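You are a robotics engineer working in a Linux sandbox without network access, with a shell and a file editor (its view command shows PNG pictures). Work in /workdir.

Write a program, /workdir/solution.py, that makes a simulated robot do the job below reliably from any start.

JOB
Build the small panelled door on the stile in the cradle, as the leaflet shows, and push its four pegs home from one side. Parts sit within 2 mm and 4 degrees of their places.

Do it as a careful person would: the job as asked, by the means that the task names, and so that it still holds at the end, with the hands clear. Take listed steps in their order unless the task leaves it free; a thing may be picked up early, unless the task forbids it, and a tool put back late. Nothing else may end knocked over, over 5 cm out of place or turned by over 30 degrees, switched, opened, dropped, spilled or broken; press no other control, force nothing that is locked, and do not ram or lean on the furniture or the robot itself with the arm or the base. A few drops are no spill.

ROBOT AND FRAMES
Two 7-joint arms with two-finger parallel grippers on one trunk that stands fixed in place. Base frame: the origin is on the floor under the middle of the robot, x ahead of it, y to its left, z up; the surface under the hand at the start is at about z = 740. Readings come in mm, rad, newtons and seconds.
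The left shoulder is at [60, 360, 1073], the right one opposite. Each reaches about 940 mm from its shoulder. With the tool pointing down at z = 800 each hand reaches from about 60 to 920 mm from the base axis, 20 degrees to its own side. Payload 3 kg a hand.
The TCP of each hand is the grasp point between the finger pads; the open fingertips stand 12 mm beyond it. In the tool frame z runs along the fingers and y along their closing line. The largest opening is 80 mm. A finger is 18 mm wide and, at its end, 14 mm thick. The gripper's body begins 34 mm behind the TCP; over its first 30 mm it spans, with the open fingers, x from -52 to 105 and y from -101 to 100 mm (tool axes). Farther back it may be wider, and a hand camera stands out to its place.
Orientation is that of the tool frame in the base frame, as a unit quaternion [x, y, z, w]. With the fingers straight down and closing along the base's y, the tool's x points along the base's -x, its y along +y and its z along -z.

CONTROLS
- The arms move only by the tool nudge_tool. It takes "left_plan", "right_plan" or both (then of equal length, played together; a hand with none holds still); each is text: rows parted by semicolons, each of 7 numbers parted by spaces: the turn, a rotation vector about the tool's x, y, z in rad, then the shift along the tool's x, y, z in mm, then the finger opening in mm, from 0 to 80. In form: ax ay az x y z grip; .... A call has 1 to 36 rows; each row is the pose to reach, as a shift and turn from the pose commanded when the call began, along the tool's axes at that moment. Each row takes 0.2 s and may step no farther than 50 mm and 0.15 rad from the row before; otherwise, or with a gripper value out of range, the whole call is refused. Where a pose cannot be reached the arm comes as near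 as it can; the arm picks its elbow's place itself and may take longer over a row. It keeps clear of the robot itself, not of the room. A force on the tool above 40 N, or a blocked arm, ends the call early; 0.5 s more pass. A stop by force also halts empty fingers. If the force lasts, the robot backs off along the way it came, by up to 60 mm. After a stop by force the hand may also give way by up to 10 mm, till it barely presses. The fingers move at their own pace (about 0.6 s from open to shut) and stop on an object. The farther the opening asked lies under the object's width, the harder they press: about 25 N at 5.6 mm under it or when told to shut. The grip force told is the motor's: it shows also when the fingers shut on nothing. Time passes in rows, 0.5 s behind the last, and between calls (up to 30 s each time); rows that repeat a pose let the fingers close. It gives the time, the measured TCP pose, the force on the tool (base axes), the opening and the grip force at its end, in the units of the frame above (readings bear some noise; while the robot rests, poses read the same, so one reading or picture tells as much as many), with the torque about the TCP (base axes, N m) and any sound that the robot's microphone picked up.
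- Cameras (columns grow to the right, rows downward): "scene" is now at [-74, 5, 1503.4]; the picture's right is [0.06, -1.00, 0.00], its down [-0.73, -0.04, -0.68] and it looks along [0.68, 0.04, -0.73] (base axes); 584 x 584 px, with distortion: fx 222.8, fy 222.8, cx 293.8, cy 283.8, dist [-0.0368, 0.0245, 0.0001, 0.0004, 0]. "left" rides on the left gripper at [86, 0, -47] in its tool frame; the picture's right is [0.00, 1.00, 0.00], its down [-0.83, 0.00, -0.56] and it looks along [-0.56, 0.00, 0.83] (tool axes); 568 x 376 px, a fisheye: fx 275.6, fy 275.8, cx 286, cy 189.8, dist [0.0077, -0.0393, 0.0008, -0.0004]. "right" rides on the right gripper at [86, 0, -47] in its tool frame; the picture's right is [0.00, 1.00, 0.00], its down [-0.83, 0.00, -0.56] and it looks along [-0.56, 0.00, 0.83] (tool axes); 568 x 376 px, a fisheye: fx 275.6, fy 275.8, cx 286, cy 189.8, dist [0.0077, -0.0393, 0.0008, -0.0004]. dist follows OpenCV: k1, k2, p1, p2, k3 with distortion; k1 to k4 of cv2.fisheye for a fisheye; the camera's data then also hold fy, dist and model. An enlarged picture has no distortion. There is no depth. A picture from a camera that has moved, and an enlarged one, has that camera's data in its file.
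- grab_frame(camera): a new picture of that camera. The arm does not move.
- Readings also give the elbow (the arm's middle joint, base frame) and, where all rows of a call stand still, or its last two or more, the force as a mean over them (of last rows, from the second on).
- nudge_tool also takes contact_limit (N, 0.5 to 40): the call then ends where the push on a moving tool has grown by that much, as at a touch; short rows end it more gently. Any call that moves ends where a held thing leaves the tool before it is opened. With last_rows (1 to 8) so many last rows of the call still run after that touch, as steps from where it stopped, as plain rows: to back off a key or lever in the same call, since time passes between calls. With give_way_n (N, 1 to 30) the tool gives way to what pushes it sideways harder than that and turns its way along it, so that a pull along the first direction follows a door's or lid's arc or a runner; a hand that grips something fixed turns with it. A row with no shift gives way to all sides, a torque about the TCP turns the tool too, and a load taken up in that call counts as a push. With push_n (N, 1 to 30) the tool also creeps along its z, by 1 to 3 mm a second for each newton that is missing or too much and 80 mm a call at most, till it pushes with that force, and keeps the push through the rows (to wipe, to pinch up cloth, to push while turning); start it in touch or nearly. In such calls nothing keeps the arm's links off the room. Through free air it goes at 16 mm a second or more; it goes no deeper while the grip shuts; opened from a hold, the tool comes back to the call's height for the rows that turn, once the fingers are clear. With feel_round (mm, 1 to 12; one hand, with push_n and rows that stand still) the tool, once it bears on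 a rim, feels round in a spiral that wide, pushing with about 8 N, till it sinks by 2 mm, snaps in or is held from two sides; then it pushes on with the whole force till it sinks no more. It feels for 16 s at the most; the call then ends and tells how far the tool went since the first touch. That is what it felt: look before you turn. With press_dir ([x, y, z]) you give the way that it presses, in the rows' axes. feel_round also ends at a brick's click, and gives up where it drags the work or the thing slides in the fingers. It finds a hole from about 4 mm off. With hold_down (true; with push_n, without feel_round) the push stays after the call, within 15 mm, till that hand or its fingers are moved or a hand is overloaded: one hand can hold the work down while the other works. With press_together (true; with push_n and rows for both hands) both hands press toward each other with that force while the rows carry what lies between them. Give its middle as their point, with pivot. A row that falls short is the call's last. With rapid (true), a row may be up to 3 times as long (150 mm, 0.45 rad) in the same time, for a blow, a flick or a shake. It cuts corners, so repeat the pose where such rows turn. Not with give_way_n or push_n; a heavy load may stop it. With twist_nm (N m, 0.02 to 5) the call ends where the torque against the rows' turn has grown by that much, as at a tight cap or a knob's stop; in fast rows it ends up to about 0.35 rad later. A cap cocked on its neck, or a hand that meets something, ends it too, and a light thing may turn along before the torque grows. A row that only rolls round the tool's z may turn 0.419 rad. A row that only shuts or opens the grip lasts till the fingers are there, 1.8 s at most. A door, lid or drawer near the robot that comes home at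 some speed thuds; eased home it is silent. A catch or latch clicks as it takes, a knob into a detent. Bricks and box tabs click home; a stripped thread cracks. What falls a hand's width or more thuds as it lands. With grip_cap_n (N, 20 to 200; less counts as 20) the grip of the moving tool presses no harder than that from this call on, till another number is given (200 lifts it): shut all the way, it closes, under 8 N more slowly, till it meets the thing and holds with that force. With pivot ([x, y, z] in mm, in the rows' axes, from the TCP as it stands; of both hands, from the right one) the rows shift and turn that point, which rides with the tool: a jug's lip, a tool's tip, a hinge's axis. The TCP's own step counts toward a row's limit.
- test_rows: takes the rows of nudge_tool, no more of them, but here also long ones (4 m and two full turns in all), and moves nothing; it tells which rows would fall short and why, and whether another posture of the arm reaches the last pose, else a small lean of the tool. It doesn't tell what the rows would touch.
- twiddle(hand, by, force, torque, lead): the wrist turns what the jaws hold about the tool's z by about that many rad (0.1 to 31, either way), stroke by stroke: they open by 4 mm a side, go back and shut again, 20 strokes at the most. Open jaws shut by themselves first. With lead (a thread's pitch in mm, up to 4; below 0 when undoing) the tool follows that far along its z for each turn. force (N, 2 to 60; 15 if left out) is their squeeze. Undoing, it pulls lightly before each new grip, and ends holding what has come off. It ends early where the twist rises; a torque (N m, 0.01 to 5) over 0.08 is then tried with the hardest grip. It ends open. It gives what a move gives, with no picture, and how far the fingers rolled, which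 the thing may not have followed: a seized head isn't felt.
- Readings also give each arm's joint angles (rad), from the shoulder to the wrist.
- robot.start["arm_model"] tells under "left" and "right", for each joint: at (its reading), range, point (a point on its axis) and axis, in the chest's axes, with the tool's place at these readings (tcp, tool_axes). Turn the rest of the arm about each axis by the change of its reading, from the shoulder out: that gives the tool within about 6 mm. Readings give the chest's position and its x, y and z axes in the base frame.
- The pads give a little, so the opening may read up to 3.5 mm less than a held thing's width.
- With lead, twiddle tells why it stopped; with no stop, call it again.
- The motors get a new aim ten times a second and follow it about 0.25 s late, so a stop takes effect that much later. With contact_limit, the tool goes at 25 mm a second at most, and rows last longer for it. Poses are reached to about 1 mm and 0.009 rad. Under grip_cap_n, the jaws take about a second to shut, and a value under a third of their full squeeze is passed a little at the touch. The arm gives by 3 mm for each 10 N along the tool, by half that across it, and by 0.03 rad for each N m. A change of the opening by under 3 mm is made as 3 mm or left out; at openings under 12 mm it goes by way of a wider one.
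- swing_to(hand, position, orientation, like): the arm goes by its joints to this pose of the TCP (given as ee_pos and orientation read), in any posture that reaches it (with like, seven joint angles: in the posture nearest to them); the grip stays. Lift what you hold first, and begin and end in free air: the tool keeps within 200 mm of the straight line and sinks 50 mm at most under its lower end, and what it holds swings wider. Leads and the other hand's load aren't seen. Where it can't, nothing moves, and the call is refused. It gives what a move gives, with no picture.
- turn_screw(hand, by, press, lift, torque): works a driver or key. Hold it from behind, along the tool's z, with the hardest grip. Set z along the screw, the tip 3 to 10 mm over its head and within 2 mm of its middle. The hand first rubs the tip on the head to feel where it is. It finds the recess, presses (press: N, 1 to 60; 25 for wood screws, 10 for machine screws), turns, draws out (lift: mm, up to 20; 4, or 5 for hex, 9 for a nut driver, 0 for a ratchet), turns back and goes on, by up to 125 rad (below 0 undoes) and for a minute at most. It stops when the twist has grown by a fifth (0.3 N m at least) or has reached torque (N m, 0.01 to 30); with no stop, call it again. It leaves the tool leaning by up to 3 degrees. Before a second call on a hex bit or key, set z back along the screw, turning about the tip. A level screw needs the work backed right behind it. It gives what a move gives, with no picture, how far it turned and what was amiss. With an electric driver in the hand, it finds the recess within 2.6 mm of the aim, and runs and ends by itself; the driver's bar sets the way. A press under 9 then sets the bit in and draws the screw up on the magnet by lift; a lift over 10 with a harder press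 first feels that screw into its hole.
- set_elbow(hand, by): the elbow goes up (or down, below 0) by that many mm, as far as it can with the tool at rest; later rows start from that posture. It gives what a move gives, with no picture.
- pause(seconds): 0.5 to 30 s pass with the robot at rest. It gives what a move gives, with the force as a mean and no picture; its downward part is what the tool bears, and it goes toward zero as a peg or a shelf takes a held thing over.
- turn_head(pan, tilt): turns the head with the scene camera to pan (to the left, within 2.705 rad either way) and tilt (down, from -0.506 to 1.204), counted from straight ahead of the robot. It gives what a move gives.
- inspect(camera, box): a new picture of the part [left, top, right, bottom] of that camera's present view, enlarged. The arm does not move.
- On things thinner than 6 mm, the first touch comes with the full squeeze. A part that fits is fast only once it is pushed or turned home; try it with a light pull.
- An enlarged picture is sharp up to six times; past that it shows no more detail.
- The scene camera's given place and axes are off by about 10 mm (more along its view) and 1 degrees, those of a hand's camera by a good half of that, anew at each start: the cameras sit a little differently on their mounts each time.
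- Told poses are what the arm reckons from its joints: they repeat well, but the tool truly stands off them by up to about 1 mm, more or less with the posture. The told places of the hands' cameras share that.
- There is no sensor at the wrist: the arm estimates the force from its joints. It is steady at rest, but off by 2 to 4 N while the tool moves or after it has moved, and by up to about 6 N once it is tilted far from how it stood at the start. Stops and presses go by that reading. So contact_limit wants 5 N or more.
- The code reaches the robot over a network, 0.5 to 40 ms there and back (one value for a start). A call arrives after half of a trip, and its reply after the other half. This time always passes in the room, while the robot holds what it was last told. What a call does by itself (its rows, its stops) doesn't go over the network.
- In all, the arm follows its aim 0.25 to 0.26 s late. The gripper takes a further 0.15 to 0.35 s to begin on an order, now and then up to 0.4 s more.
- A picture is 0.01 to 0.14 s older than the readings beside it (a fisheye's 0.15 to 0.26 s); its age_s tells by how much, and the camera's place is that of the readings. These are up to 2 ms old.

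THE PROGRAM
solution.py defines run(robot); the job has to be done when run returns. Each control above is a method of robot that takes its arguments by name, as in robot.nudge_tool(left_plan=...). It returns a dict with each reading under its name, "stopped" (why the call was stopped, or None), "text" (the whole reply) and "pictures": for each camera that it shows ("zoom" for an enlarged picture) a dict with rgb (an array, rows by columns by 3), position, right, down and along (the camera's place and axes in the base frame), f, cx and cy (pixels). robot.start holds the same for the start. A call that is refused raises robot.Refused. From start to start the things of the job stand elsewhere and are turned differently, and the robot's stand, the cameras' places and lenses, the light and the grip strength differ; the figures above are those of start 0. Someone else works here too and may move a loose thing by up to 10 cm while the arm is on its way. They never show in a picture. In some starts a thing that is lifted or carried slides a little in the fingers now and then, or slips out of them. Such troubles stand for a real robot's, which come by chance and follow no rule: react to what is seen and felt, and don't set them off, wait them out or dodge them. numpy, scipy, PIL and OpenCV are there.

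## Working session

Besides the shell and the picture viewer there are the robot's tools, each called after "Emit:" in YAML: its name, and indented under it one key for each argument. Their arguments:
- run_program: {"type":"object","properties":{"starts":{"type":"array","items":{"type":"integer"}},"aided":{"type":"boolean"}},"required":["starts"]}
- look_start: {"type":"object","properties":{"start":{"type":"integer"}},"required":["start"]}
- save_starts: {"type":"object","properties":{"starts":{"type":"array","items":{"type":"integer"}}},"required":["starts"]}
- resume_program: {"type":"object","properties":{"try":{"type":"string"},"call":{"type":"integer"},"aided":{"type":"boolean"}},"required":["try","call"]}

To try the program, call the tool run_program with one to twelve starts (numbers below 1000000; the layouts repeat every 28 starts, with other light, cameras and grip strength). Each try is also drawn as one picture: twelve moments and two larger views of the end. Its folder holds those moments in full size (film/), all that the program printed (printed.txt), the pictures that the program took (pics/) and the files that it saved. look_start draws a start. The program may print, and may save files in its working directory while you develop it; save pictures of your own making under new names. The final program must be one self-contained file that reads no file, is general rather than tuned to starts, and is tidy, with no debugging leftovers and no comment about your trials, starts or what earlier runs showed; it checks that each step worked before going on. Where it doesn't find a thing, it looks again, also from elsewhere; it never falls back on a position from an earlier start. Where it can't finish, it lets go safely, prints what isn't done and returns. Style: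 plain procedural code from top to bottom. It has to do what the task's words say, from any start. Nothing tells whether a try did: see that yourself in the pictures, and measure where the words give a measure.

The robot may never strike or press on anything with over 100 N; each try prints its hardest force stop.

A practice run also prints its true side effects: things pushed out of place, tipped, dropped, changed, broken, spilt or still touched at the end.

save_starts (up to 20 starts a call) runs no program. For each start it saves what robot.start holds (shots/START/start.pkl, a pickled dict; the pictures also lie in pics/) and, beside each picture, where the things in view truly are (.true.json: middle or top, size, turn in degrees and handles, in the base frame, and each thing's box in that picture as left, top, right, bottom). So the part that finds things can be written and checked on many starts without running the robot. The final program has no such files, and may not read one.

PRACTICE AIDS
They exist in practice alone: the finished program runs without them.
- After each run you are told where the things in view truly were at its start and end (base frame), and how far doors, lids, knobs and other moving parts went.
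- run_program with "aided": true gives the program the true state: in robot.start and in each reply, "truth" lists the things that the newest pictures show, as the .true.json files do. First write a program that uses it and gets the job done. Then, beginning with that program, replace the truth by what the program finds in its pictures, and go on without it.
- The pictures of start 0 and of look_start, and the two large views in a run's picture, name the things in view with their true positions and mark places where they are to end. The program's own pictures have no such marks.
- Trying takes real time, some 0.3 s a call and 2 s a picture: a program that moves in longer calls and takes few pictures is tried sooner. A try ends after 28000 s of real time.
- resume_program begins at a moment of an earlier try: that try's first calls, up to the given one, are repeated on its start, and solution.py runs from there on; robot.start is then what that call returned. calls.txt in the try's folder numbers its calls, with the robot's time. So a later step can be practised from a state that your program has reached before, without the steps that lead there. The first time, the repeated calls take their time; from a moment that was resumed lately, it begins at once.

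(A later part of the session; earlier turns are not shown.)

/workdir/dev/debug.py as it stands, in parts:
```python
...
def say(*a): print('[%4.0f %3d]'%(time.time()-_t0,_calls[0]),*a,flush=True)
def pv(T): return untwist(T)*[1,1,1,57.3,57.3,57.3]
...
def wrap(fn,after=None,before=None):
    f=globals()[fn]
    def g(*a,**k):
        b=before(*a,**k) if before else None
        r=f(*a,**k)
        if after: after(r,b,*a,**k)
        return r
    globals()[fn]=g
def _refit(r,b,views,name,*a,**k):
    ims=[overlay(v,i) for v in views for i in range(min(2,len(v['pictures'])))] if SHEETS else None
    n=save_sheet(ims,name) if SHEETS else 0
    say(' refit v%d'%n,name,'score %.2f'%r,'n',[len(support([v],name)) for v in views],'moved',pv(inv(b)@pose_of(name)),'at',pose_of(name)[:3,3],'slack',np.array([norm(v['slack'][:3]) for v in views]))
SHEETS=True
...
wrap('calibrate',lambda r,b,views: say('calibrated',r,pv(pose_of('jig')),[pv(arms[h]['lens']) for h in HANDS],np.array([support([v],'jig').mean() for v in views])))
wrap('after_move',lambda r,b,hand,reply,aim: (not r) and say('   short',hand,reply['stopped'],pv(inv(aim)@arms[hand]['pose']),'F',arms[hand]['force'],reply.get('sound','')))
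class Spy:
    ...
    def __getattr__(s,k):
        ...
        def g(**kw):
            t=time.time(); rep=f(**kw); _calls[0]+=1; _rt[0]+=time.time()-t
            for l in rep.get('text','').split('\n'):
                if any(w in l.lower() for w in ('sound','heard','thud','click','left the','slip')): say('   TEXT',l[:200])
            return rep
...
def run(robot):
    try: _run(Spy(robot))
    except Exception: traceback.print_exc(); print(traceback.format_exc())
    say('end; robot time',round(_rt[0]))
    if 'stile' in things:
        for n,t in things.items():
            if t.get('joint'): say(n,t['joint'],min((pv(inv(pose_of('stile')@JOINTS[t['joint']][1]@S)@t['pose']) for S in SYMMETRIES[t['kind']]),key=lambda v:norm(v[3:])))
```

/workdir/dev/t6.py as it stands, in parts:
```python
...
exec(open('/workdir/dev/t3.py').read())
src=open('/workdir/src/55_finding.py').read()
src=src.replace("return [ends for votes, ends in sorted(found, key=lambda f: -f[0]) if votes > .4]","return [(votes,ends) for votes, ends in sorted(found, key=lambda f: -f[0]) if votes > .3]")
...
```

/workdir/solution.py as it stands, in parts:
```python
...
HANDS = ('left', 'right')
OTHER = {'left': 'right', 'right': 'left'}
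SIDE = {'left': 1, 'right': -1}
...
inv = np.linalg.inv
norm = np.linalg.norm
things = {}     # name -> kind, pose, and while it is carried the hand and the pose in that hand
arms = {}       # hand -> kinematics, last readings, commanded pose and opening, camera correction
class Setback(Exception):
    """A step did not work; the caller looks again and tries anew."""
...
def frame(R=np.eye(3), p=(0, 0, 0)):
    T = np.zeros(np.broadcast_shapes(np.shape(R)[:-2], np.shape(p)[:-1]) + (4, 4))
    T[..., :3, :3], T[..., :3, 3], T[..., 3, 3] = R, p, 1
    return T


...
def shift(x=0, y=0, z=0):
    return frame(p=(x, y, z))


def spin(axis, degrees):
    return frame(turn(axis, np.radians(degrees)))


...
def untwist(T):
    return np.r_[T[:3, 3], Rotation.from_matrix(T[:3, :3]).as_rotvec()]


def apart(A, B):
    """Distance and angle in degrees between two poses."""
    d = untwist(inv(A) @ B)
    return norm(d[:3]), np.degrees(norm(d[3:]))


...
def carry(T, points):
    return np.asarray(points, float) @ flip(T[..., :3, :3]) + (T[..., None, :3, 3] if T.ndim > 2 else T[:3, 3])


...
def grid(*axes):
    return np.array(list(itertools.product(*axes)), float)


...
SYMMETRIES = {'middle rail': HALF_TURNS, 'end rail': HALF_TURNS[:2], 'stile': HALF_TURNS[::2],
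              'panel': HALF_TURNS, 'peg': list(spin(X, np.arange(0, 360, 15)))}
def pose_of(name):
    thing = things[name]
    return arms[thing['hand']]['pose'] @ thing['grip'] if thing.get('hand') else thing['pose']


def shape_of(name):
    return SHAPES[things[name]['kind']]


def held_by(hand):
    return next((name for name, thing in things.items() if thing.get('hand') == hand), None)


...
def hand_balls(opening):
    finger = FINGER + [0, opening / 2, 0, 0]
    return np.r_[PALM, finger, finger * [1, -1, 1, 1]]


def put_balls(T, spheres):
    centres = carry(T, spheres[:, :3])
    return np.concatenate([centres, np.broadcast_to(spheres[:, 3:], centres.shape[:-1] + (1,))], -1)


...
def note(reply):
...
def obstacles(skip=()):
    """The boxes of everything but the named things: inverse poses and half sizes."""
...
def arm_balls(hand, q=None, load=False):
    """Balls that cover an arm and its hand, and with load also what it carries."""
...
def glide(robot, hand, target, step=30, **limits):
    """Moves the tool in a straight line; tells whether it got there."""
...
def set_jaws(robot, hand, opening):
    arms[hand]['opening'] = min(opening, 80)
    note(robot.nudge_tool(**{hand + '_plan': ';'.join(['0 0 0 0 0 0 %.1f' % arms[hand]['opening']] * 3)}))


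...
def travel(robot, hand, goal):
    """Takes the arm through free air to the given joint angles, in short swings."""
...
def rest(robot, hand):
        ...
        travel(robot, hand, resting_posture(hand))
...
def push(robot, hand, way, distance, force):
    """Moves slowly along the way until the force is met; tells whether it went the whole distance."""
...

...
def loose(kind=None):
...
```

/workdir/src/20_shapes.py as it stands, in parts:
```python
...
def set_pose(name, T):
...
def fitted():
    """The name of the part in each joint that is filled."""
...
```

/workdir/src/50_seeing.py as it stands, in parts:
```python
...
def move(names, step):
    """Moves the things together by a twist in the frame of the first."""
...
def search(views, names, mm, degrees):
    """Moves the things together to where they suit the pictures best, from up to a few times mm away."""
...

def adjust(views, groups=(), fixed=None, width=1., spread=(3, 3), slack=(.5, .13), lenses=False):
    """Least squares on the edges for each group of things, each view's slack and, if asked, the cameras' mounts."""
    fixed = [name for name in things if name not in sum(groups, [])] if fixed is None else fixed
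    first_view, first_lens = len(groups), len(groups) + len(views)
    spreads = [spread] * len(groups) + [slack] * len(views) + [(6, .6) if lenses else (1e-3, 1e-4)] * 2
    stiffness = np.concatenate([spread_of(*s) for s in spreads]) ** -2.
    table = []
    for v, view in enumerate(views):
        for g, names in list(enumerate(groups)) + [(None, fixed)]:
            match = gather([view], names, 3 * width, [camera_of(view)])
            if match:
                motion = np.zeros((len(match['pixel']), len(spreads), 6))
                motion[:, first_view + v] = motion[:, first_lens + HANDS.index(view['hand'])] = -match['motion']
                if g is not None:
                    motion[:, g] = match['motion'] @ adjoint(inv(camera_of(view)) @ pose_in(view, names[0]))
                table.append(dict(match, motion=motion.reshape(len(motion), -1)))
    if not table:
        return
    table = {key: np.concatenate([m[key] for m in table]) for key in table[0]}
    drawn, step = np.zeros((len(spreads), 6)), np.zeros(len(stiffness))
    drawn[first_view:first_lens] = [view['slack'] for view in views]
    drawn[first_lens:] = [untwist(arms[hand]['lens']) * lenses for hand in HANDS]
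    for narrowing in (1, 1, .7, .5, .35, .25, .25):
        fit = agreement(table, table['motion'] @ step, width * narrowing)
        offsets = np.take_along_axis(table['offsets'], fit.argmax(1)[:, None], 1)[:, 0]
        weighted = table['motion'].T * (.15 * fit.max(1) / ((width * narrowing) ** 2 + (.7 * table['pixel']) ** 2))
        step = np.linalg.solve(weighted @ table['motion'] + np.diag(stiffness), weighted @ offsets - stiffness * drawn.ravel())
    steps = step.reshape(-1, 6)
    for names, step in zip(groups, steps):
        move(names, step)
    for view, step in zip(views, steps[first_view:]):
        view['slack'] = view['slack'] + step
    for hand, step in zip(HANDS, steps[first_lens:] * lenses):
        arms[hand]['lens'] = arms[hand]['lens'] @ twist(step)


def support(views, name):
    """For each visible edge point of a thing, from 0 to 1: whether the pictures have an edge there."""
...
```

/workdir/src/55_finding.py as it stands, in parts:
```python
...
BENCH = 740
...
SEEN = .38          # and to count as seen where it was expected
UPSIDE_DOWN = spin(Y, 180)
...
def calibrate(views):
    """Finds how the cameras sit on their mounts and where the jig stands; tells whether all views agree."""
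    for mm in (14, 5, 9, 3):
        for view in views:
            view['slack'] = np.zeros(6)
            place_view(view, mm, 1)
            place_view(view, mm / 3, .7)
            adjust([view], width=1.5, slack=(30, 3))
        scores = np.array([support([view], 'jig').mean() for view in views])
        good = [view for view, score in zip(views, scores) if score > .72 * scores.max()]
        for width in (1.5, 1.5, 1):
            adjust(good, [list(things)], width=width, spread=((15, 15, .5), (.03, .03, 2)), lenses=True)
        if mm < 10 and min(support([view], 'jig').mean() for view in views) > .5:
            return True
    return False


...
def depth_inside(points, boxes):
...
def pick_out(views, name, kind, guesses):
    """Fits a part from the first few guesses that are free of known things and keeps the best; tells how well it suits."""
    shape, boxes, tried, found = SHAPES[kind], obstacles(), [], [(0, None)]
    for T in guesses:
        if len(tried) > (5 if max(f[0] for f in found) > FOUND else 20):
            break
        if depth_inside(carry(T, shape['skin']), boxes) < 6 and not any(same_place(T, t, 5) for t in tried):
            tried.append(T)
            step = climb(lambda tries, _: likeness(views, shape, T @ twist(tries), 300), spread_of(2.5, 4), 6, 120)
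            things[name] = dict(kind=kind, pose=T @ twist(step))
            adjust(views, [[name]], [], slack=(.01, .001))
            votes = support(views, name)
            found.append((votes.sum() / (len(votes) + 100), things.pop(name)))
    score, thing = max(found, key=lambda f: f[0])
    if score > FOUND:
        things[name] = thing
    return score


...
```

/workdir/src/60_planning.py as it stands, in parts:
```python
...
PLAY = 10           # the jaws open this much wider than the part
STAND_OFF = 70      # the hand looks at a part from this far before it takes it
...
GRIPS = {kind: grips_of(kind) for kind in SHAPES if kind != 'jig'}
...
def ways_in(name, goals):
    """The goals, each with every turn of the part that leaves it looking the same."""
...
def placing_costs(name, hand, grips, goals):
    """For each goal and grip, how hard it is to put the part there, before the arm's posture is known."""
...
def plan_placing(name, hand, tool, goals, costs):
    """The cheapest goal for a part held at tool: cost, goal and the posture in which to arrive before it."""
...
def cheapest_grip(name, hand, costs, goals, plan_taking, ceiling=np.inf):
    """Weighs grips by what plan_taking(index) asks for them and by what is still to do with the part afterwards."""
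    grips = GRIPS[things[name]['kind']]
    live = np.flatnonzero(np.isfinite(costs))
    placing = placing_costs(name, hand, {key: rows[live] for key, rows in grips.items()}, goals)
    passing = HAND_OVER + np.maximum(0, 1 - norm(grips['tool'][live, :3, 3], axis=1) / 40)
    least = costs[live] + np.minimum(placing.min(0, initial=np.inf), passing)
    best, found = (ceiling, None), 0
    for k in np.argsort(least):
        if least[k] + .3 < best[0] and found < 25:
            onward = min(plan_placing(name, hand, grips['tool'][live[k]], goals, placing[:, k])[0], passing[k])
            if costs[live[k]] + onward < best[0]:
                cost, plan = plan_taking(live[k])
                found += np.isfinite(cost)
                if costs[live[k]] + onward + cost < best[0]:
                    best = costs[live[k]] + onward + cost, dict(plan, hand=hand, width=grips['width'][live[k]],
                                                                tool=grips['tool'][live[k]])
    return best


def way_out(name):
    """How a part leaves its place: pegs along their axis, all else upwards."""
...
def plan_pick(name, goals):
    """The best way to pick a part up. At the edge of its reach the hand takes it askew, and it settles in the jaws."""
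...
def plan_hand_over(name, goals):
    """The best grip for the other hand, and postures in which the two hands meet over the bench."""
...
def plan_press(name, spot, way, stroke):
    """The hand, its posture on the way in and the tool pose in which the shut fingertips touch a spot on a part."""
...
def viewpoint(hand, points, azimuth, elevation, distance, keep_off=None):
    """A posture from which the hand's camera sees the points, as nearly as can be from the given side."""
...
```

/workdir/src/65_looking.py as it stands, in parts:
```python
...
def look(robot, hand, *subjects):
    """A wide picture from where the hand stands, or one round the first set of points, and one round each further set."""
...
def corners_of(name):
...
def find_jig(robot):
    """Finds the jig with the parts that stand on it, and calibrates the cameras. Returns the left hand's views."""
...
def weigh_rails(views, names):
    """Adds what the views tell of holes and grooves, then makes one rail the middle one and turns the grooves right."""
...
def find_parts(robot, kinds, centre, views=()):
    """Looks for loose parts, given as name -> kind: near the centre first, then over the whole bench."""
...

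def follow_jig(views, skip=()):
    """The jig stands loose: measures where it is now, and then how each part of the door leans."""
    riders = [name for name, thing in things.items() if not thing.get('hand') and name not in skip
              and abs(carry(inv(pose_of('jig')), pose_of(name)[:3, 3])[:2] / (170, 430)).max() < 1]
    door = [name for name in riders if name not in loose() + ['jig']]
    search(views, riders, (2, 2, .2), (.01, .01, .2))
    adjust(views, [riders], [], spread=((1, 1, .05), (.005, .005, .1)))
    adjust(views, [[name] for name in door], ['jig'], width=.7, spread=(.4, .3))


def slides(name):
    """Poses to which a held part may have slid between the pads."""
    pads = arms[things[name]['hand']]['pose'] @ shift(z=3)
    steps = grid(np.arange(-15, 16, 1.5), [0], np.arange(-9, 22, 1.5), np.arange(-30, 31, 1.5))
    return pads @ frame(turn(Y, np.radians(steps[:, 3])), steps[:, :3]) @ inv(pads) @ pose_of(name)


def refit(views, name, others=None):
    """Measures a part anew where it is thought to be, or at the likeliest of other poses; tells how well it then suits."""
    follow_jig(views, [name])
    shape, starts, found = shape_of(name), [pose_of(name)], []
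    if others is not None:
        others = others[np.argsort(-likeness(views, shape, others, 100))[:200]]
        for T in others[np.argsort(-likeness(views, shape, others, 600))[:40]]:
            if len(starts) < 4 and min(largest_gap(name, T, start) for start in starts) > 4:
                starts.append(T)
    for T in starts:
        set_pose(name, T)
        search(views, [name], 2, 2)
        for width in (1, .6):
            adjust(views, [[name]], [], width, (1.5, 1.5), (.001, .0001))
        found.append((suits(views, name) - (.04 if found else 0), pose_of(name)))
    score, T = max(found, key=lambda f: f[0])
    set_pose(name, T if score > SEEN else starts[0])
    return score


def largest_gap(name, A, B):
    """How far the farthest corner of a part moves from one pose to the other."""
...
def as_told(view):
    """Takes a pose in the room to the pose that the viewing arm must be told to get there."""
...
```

```bash
cd /workdir; python3 - <<'EOF'
p='src/50_seeing.py'; s=open(p).read()
s=s.replace('''    """Least squares on the edges for each group of things, each view's slack and, if asked, the cameras' mounts."""
''','''    """Least squares on the edges for each group of things and, unless left out, each view's slack and the cameras' mounts."""
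''')
s=s.replace('''    spreads = [spread] * len(groups) + [slack] * len(views) + [(6, .6) if lenses else (1e-3, 1e-4)] * 2
''','''    spreads = [spread] * len(groups) + [slack or (1e-3, 1e-4)] * len(views) + [lenses or (1e-3, 1e-4)] * 2
''').replace("slack=(.5, .13), lenses=False","slack=(.5, .13), lenses=None")
s=s.replace('''[view['slack'] for view in views]
''','''[view['slack'] * bool(slack) for view in views]
''').replace("['lens']) * lenses for","['lens']) * bool(lenses) for").replace("steps[first_lens:] * lenses","steps[first_lens:]")
open(p,'w').write(s)
p='src/55_finding.py'; s=open(p).read()
s=s.replace("lenses=True","lenses=(6, .6)").replace("slack=(.01, .001)","slack=None")
open(p,'w').write(s)
p='src/65_looking.py'; s=open(p).read()
a=s.index('def follow_jig'); b=s.index('def slides')
s=s[:a]+'''def follow_jig(views):
    """The jig stands loose: measures where it is now, and then how each part of the door leans."""
    was, before = pose_of('jig'), support(views, 'jig')
    riders = [name for name, thing in things.items()
              if not thing.get('hand') and abs(carry(inv(was), pose_of(name)[:3, 3])[:2] / (170, 430)).max() < 1]
    if len(before) > 100:
        search(views, riders, (3, 3, .1), (.01, .01, .3))
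        if support(views, 'jig').mean() < before.mean() + .08:
            move(riders, untwist(inv(pose_of('jig')) @ was))
    adjust(views, [riders], [], spread=((.7, .7, .02), (.002, .002, .07)))
    adjust(views, [[name] for name in ['stile', *fitted().values()]], ['jig'], width=.7, spread=(.4, .3))


'''+s[b:]
s=s.replace("follow_jig(views, [name])","follow_jig(views)").replace("adjust(views, [[name]], [], width, (1.5, 1.5), (.001, .0001))","adjust(views, [[name]], [], width, (1.5, 1.5), slack=None)")
open(p,'w').write(s)
EOF
cat > src/70_handling.py <<'EOF'
# ---------------------------------------------------------------- handling a part

def check_hold(name):
    """Raises a setback if the jaws have lost the part."""
    thing = things[name]
    if thing.get('hand') and arms[thing['hand']]['gap'] < 2.5:
        thing.update(pose=pose_of(name), hand=None, lost=True)
        raise Setback('the %s slipped out of the jaws' % name)
    if thing.get('hand'):
        thing['width'] = arms[thing['hand']]['gap']


def release(robot, hand):
    """Opens the jaws a little and backs out."""
    name = held_by(hand)
    if name:
        things[name].update(pose=pose_of(name), hand=None)
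    set_jaws(robot, hand, max(arms[hand]['gap'] + PLAY + 1, 13))
    glide(robot, hand, arms[hand]['aim'] @ shift(z=-45), 8)


def lift_askew(robot, hand, normal, stroke):
    """Draws a part that is pinched askew out of its slot: leaning against the pinch, so that it does not wedge."""
    aim = arms[hand]['aim']
    lean = frame(p=3 * np.sign(normal @ aim[:3, 2]) * normal) @ aim
    glide(robot, hand, lean)
    glide(robot, hand, frame(p=stroke) @ lean, 15)
    glide(robot, hand, frame(p=stroke * 1.1) @ lean, grip_cap_n=200)


def take(robot, name, plan):
    """Looks at the part from close by and shuts the jaws on it, where it lies or in the other hand."""
    hand, thing, giver = plan['hand'], things[name], things[name].get('hand')
    set_jaws(robot, hand, plan['width'] + PLAY + abs(plan['skew']) / 3)
    travel(robot, hand, plan['posture'])
    expected = pose_of(name)
    views = [look(robot, eye, None, corners_of(name)) for eye in (hand, giver) if eye]
    check_hold(name)
    if refit(views, name, slides(name) if giver else None) < SEEN:
        thing['lost'] = not giver
        raise Setback('the %s is not where it was' % name)
    if max(apart(expected, pose_of(name))) > 5:
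        raise Setback('the %s has moved' % name)
    target = as_told(views[0]) @ pose_of(name) @ plan['tool'] @ shift(z=3) @ spin(X, plan['skew']) @ shift(z=-3)
    glide(robot, hand, target @ shift(z=-45), grip_cap_n=20 if plan['skew'] else 200)
    if not glide(robot, hand, target, 4, contact_limit=10):
        glide(robot, hand, target @ shift(z=-STAND_OFF))
        thing['failed'] = thing.get('failed', []) + [plan['tool']]
        raise Setback('the hand met something on its way to the %s' % name)
    set_jaws(robot, hand, 0)
    if not -4.5 < arms[hand]['gap'] - plan['width'] < 2 + abs(plan['skew']) / 3:
        release(robot, hand)
        thing['failed'] = thing.get('failed', []) + [plan['tool']]
        raise Setback('the jaws did not close on the %s' % name)
    stroke, normal = way_out(name), (pose_of(name) @ plan['tool'])[:3, 1]
    thing.update(hand=hand, grip=inv(plan['tool']), failed=[])
    if giver:
        release(robot, giver)
        rest(robot, giver)
    elif plan['skew']:
        lift_askew(robot, hand, normal, stroke)
    else:
        glide(robot, hand, frame(p=stroke) @ arms[hand]['aim'], 5)
    check_hold(name)


def study_grip(robot, name):
    """Measures how the part sits in the hand; a rail also shows its groove and hole well from here."""
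    view = look(robot, things[name]['hand'], None, corners_of(name))
    check_hold(name)
    if refit([view], name, slides(name)) > SEEN and 'rail' in name:
        weigh_rails([view], [name])


def bring(robot, name, goals):
    """Picks the part up and passes it on until a hand can carry it before one of the goals. Returns that goal."""
    thing, kind = things[name], things[name]['kind']
    goals = ways_in(name, goals)
    if not thing.get('hand'):
        plan = plan_pick(name, goals)
        if not plan:
            thing['hemmed in'] = True
            raise Setback('there is no grip on the %s' % name)
        rest(robot, OTHER[plan['hand']])
        take(robot, name, plan)
    for _ in range(4):
        study_grip(robot, name)
        if thing['kind'] != kind:
            raise Setback('the %s is of the other kind' % name)
        hand, tool = thing['hand'], inv(thing['grip'])
        costs = placing_costs(name, hand, dict(tool=tool[None], width=np.array([thing['width']])), goals)[:, 0]
        _, goal, posture = plan_placing(name, hand, tool, goals, costs)
        if goal:
            rest(robot, OTHER[hand])
            travel(robot, hand, posture)
            thing['grip'] = thing['grip'] @ inv(goal['turn'])
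            return dict(goal, pose=goal['pose'] @ inv(goal['turn']))
        plan = plan_hand_over(name, goals)
        if not plan:
            break
        rest(robot, plan['hand'])
        travel(robot, hand, plan['offer'])
        take(robot, name, plan)
    thing['awkward'] = True
    raise Setback('there is no way to bring the %s to its place' % name)


def put_aside(robot, name):
    """Lays a part on a free spot of the board."""
    shape, boxes, goals = shape_of(name), obstacles([name]), []
    for x, y, yaw in grid((-135, -110, 0, 50), np.arange(-400, 401, 40), np.arange(0, 180, 30)):
        T = pose_of('jig') @ shift(x, y, 12) @ spin(Z, yaw) @ spin(Y, -90) @ shift(shape['boxes'][0, 1, 0])
        skin = carry(T, shape['skin'])
        room = -depth_inside(skin * [1, 1, 0] + [0, 0, BENCH + 46], boxes)
        if room > 18 and -depth_inside(skin + 12 * Z, boxes) > 11 and abs(carry(inv(pose_of('jig')), skin)[:, :2] / (170, 430)).max() < 1:
            goals.append(dict(pose=T, way=-Z, depth=20, cost=norm(T[:3, 3] - pose_of(name)[:3, 3]) / 300 + 10 / room))
    goals = sorted(goals, key=lambda goal: goal['cost'])[:12]
    goal = bring(robot, name, goals + [dict(goal, pose=goal['pose'] @ spin(Z, 180)) for goal in goals])
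    hand = things[name]['hand']
    study_grip(robot, name)
    glide(robot, hand, shift(z=8) @ goal['pose'] @ inv(things[name]['grip']), 8)
    push(robot, hand, -Z, 10, 6)
    release(robot, hand)
    things[name]['lost'] = refit([look(robot, hand, None, corners_of(name))], name) < SEEN


EOF
cat > src/75_joining.py <<'EOF'
# ---------------------------------------------------------------- making the joints

# joint -> kind of part, the stile it is measured from, its seat there, the way in and how deep it goes
JOINTS = {'middle rail': ('middle rail', 'stile', shift(z=72), -Z, 29),
          'left end rail': ('end rail', 'stile', shift(0, 126.1, 72) @ spin(Z, 180), -Z, 29),
          'right end rail': ('end rail', 'stile', shift(0, -126.1, 72), -Z, 29),
          'left panel': ('panel', 'stile', shift(0, 63, 71.4), -Z, 140),
          'right panel': ('panel', 'stile', shift(0, -63, 71.4), -Z, 140),
          'top stile': ('stile', 'stile', shift(z=144) @ UPSIDE_DOWN, -Z, 29),
          'lower left peg': ('peg', 'stile', shift(-11, 126.1, 5.1), X, 21),
          'lower right peg': ('peg', 'stile', shift(-11, -126.1, 5.1), X, 21),
          'upper left peg': ('peg', 'top stile', UPSIDE_DOWN @ shift(-11, 126.1, -5.1), X, 21),
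          'upper right peg': ('peg', 'top stile', UPSIDE_DOWN @ shift(-11, -126.1, -5.1), X, 21)}


def seat_of(joint):
    return pose_of(JOINTS[joint][1]) @ JOINTS[joint][2]


def way_into(joint):
    return pose_of('stile')[:3, :3] @ JOINTS[joint][3]


def goal_for(joint, short=0):
    """Where a part has to go, or a little short of it. Panels and the top stile follow the lean of the rails."""
    kind, depth, way, T = JOINTS[joint][0], JOINTS[joint][4], way_into(joint), seat_of(joint)
    if kind in ('panel', 'stile'):
        leans = [carry(pose_of(name), 75 * Z) - carry(seat_of(rail), 75 * Z) for rail, name in fitted().items()
                 if 'rail' in rail and (kind == 'stile' or apart(seat_of(rail), T)[0] < 100)]
        T = frame(p=np.mean(leans, 0) * [1, 1, 0]) @ T
    return dict(joint=joint, pose=frame(p=-way * short) @ T, way=way, depth=depth - short, short=short, cost=short / 12)


def misfit(name, joint):
    """How far a part still has to go into its joint, how far it is off sideways, and by how many degrees."""
    T, seat, way = pose_of(name), seat_of(joint), way_into(joint)
    offset = seat[:3, 3] - T[:3, 3]
    if things[name]['kind'] == 'peg':
        return offset @ way, norm(np.cross(offset, way)), np.degrees(np.arccos(min(1, T[:3, 0] @ way)))
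    return offset @ way, norm(np.cross(offset, way)), apart(T, seat)[1]


def post_watcher(robot, name, goal):
    """Takes the free hand to where its camera sees the joint from another side; returns the hands that see it."""
    hand = things[name]['hand']
    watcher, seated = OTHER[hand], goal['pose'] @ inv(things[name]['grip'])
    strokes = [frame(p=-goal['way'] * goal['depth'] * k) @ seated for k in (0, .5, 1)] + [seated @ shift(z=-45)]
    keep_off = np.concatenate([put_balls(T, hand_balls(50)) for T in strokes] + [arm_balls(hand) + [*goal['way'] * 35, 15]])
    points = carry(frame(p=-goal['way'] * goal['depth'] / 2) @ goal['pose'], shape_of(name)['skin'][::4])
    azimuth = 20 if things[name]['kind'] in ('panel', 'stile') else 55
    for distance in (200, 270, 340, 420)[things[name]['kind'] != 'peg':]:
        posture = viewpoint(watcher, points, azimuth * SIDE[hand], 28, distance, keep_off)
        if posture is not None:
            set_jaws(robot, watcher, 80)
            travel(robot, watcher, posture)
            return hand, watcher
    return hand,


def look_at_joint(robot, name, way, eyes):
    """Views of a part, with close ones of the end that goes in."""
    part = corners_of(name)
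    end = part[part @ way > (part @ way).max() - 8]
    spots = [end.mean(0) + grid(*[(-30, 30)] * 3)]
    if things[name]['kind'] == 'stile':
        spots = [spots[0] + pose_of(name)[:3, 1] * y for y in (-120, 120)]
    return [look(robot, hand, None, part, *spots) for hand in eyes]


def line_up(robot, name, goal, eyes):
    """Brings the part to just before its joint, by sight."""
    hand = things[name]['hand']
    for attempt in range(6):
        views = look_at_joint(robot, name, goal['way'], eyes)
        check_hold(name)
        if refit(views, name, slides(name)) < SEEN:
            raise Setback('the %s is not seen in the hand' % name)
        target = goal_for(goal['joint'], goal['short'] + goal['depth'] + 5)['pose']
        if things[name]['kind'] == 'peg':
            set_pose(name, pose_of(name) @ spin(X, -np.degrees(untwist(inv(target) @ pose_of(name))[3])))
        error = largest_gap(name, pose_of(name), target)
        glide(robot, hand, target @ inv(pose_of(name)) @ arms[hand]['aim'], 6)
        if error < 1.2 + .2 * attempt:
            return
    raise Setback('the %s would not line up' % name)


def measure_joint(robot, name, joint, eyes):
    """Looks whether a part that was let go stands in the joint, and how deep."""
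    thing, way = things[name], way_into(joint)
    depths = frame(p=-way * np.arange(0, JOINTS[joint][4], .7)[:, None]) @ seat_of(joint)
    score = refit(look_at_joint(robot, name, way, eyes), name, depths)
    missing, aside, angle = misfit(name, joint)
    thing['joint'] = joint if score > SEEN and aside < 4 and angle < 8 and missing < JOINTS[joint][4] else None
    thing['lost'] = score <= SEEN
    if not thing['joint']:
        raise Setback('the %s does not stand in its joint' % name)


def insert(robot, name, goal):
    """Pushes the held part into its joint and lets go."""
    hand, joint, way = things[name]['hand'], goal['joint'], goal['way']
    eyes = post_watcher(robot, name, goal)
    for _ in range(3):
        line_up(robot, name, goal, eyes)
        for force in (8, 22):
            missing = misfit(name, joint)[0] - goal['short']
            if force == 8 or 1 < missing < goal['depth'] - 5:
                push(robot, hand, way, missing + force / 2.5 * (not goal['short']), force)
                check_hold(name)
        missing = misfit(name, joint)[0] - goal['short']
        if missing < 4 or missing < goal['depth'] / 2 < 20:
            release(robot, hand)
            set_pose(name, frame(p=-way * max(0, missing)) @ seat_of(joint))
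            return measure_joint(robot, name, joint, eyes)
        glide(robot, hand, frame(p=-way * (goal['depth'] + 8 - missing)) @ arms[hand]['aim'], 3)
    raise Setback('the %s would not go in' % name)


def press_home(robot, name):
    """Presses with shut fingertips on a part that stands proud of its seat."""
    joint, kind = things[name]['joint'], things[name]['kind']
    way, (missing, _, _), T = way_into(joint), misfit(name, joint), pose_of(name)
    spot = T[:3, 3] + way * ((corners_of(name) - T[:3, 3]) @ way).min()
    if kind == 'stile':
        spot += T[:3, 1] * np.clip(-8000 * T[:3, 1] @ way, -100, 100)
    plan = plan_press(name, spot, way, missing)
    if not plan:
        raise Setback('the %s cannot be pressed home' % name)
    hand = plan['hand']
    rest(robot, OTHER[hand])
    set_jaws(robot, hand, 0)
    travel(robot, hand, plan['posture'])
    view = look(robot, hand, None, corners_of(name))
    refit([view], name)
    touch = as_told(view) @ pose_of(name) @ inv(T) @ plan['tool']
    glide(robot, hand, frame(p=-way * 6) @ touch, 8)
    push(robot, hand, way, 22 + missing, 28)
    glide(robot, hand, frame(p=-way * 45) @ touch, 8)
    set_pose(name, frame(p=way * missing) @ pose_of(name))
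    measure_joint(robot, name, joint, [hand])


EOF
cat > src/80_job.py <<'EOF'
# ---------------------------------------------------------------- the job

RAILS = {'rail %d' % k: 'middle rail' for k in (1, 2, 3)}
PROUD = 1.3         # a part that stands this far out of its seat is pressed home


def lying_on(name):
    """The loose parts that are in the way of lifting this one."""
    skin = carry(pose_of(name), shape_of(name)['skin'])
    swept = np.concatenate([skin + z * Z for z in range(8, 60, 8)])
    return [other for other in loose() if other != name and not things[name].get('hand')
            and depth_inside(swept, obstacles(set(things) - {other})) > 0 and pose_of(other)[2, 3] > pose_of(name)[2, 3]]


def fit_next(robot, kind):
    """Fits one loose part of this kind, or first clears away a rail that hinders it."""
    name = min(loose(kind), key=lambda name: (not things[name].get('hand'), len(lying_on(name)), 'hemmed in' in things[name]))
    for other in loose():
        if things[other].get('hand') and (other != name or things[other].pop('awkward', False)):
            return put_aside(robot, other)
    cover = lying_on(name)
    if not cover and things[name].pop('hemmed in', False):
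        cover = sorted((other for other in loose() if other != name and 'rail' in other),
                       key=lambda other: apart(pose_of(other), pose_of(name))[0])
    if cover:
        return put_aside(robot, (lying_on(cover[0]) or cover)[0])
    joints = [joint for joint in JOINTS if JOINTS[joint][0] == kind and joint not in fitted()]
    goals = [goal_for(joint, short) for joint in (joints[:1] if kind == 'peg' else joints)
             for short in ((0, 8, 16, 24) if kind == 'panel' else [0])]
    insert(robot, name, bring(robot, name, goals))


def find_lost(robot, name):
    thing = things.pop(name)
    try:
        find_parts(robot, {name: thing['kind']}, thing['pose'][:3, 3] * [1, 1, 0] + (BENCH + 30) * Z)
    finally:
        things.setdefault(name, thing)


def next_step(robot):
    """Does what is due next; tells whether there was anything left to do."""
    for hand in HANDS:
        if held_by(hand):
            set_jaws(robot, hand, 0)
            check_hold(held_by(hand))
    lost = [name for name in things if things[name].get('lost')]
    proud = [name for joint, name in fitted().items() if misfit(name, joint)[0] > PROUD and things[name].get('pressed', 0) < 3]
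    kinds = [kind for kind, *_ in JOINTS.values() if loose(kind)]
    if not set(RAILS) <= set(things):
        things.clear()
        views = find_jig(robot)
        find_parts(robot, RAILS, carry(pose_of('jig'), (-10, 330, 20)), views)
    elif lost:
        find_lost(robot, lost[0])
    elif proud and not any(map(held_by, HANDS)):
        things[proud[0]]['pressed'] = things[proud[0]].get('pressed', 0) + 1
        press_home(robot, proud[0])
    elif kinds:
        fit_next(robot, kinds[0])
    else:
        return False
    return True


def run(robot):
    set_up_arms(robot.start)
    setbacks = []
    while len(setbacks) < 30 and max(map(setbacks.count, setbacks), default=0) < 4:
        try:
            if not next_step(robot):
                break
        except Setback as setback:
            print(setback)
            setbacks.append(str(setback))
    for hand in HANDS:
        rest(robot, hand)
EOF
python3 - <<'EOF'
p='/workdir/src/60_planning.py'; s=open(p).read()
s=s.replace('''    grips = GRIPS[things[name]['kind']]
    live = np.flatnonzero(np.isfinite(costs))
''','''    grips = GRIPS[things[name]['kind']]
    for tool in things[name].get('failed', ()):
        costs = costs + 2 * (abs(grips['tool'] - tool) / [.4, .4, .4, 12] < 1).all((1, 2))
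    live = np.flatnonzero(np.isfinite(costs))
''')
open(p,'w').write(s)
p='/workdir/dev/debug.py'; s=open(p).read()
s=s.replace("wrap('after_move',lambda r,b,hand,reply,aim: (not r) and say('   short',hand,reply['stopped'],pv(inv(aim)@arms[hand]['pose']),'F',arms[hand]['force'],reply.get('sound','')))",
"""wrap('glide',lambda r,b,robot,hand,aim,*a,**k: (not r) and say('   short',hand,pv(inv(aim)@arms[hand]['pose']),'F',arms[hand]['force']))
wrap('measure_joint',lambda r,b,robot,name,joint,eyes: say('SEATED',name,joint,np.array(misfit(name,joint)),'jig',pv(pose_of('jig'))[[0,1,5]]))
wrap('press_home',None,lambda robot,name: say('press',name,np.array(misfit(name,things[name]['joint']))))
def _save(robot):
    pickle.dump((things,arms),open('state_%d.pkl'%_calls[0],'wb')); say('--- step')
wrap('next_step',None,_save)""")
s=s.replace("('sound','heard','thud','click','left the','slip')","('sound','heard','thud','click','left the','slip','blocked','40 n','short')")
s=s.replace("if t.get('joint'): say(n,t['joint'],min((pv(inv(pose_of('stile')@JOINTS[t['joint']][1]@S)@t['pose']) for S in SYMMETRIES[t['kind']]),key=lambda v:norm(v[3:])))","if t.get('joint'): say(n,t['joint'],np.array(misfit(n,t['joint'])))")
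s=s.replace("'at',pose_of(name)[:3,3],'slack',np.array([norm(v['slack'][:3]) for v in views]))","'at',np.round(pose_of(name)[:3,3],1),'gap',things[name].get('hand') and arms[things[name]['hand']]['gap'])")
open(p,'w').write(s)
EOF
cat > dev/resume.py <<'EOF'
# usage: resume.py RUN CALL [call offset]  -> debug build with the saved state embedded
import sys,base64,subprocess,zlib
run,call=sys.argv[1],int(sys.argv[2])
b=base64.b64encode(zlib.compress(open('/workdir/runs/%s/state_%d.pkl'%(run,call),'rb').read())).decode()
open('/tmp/res.py','w').write('''
import base64,zlib
def set_up_arms(start):
    t,a=pickle.loads(zlib.decompress(base64.b64decode(%r))); things.update(t); arms.update(a); note(start); _calls[0]=%d
'''%(b,call))
subprocess.run(['/workdir/build.sh','/tmp/res.py']+sys.argv[3:])
EOF
./build.sh; python3 -m pyflakes solution.py 2>/dev/null | head; python3 -c "
exec(open('/workdir/solution.py').read()); print('ok')"
```

```text
ok
```

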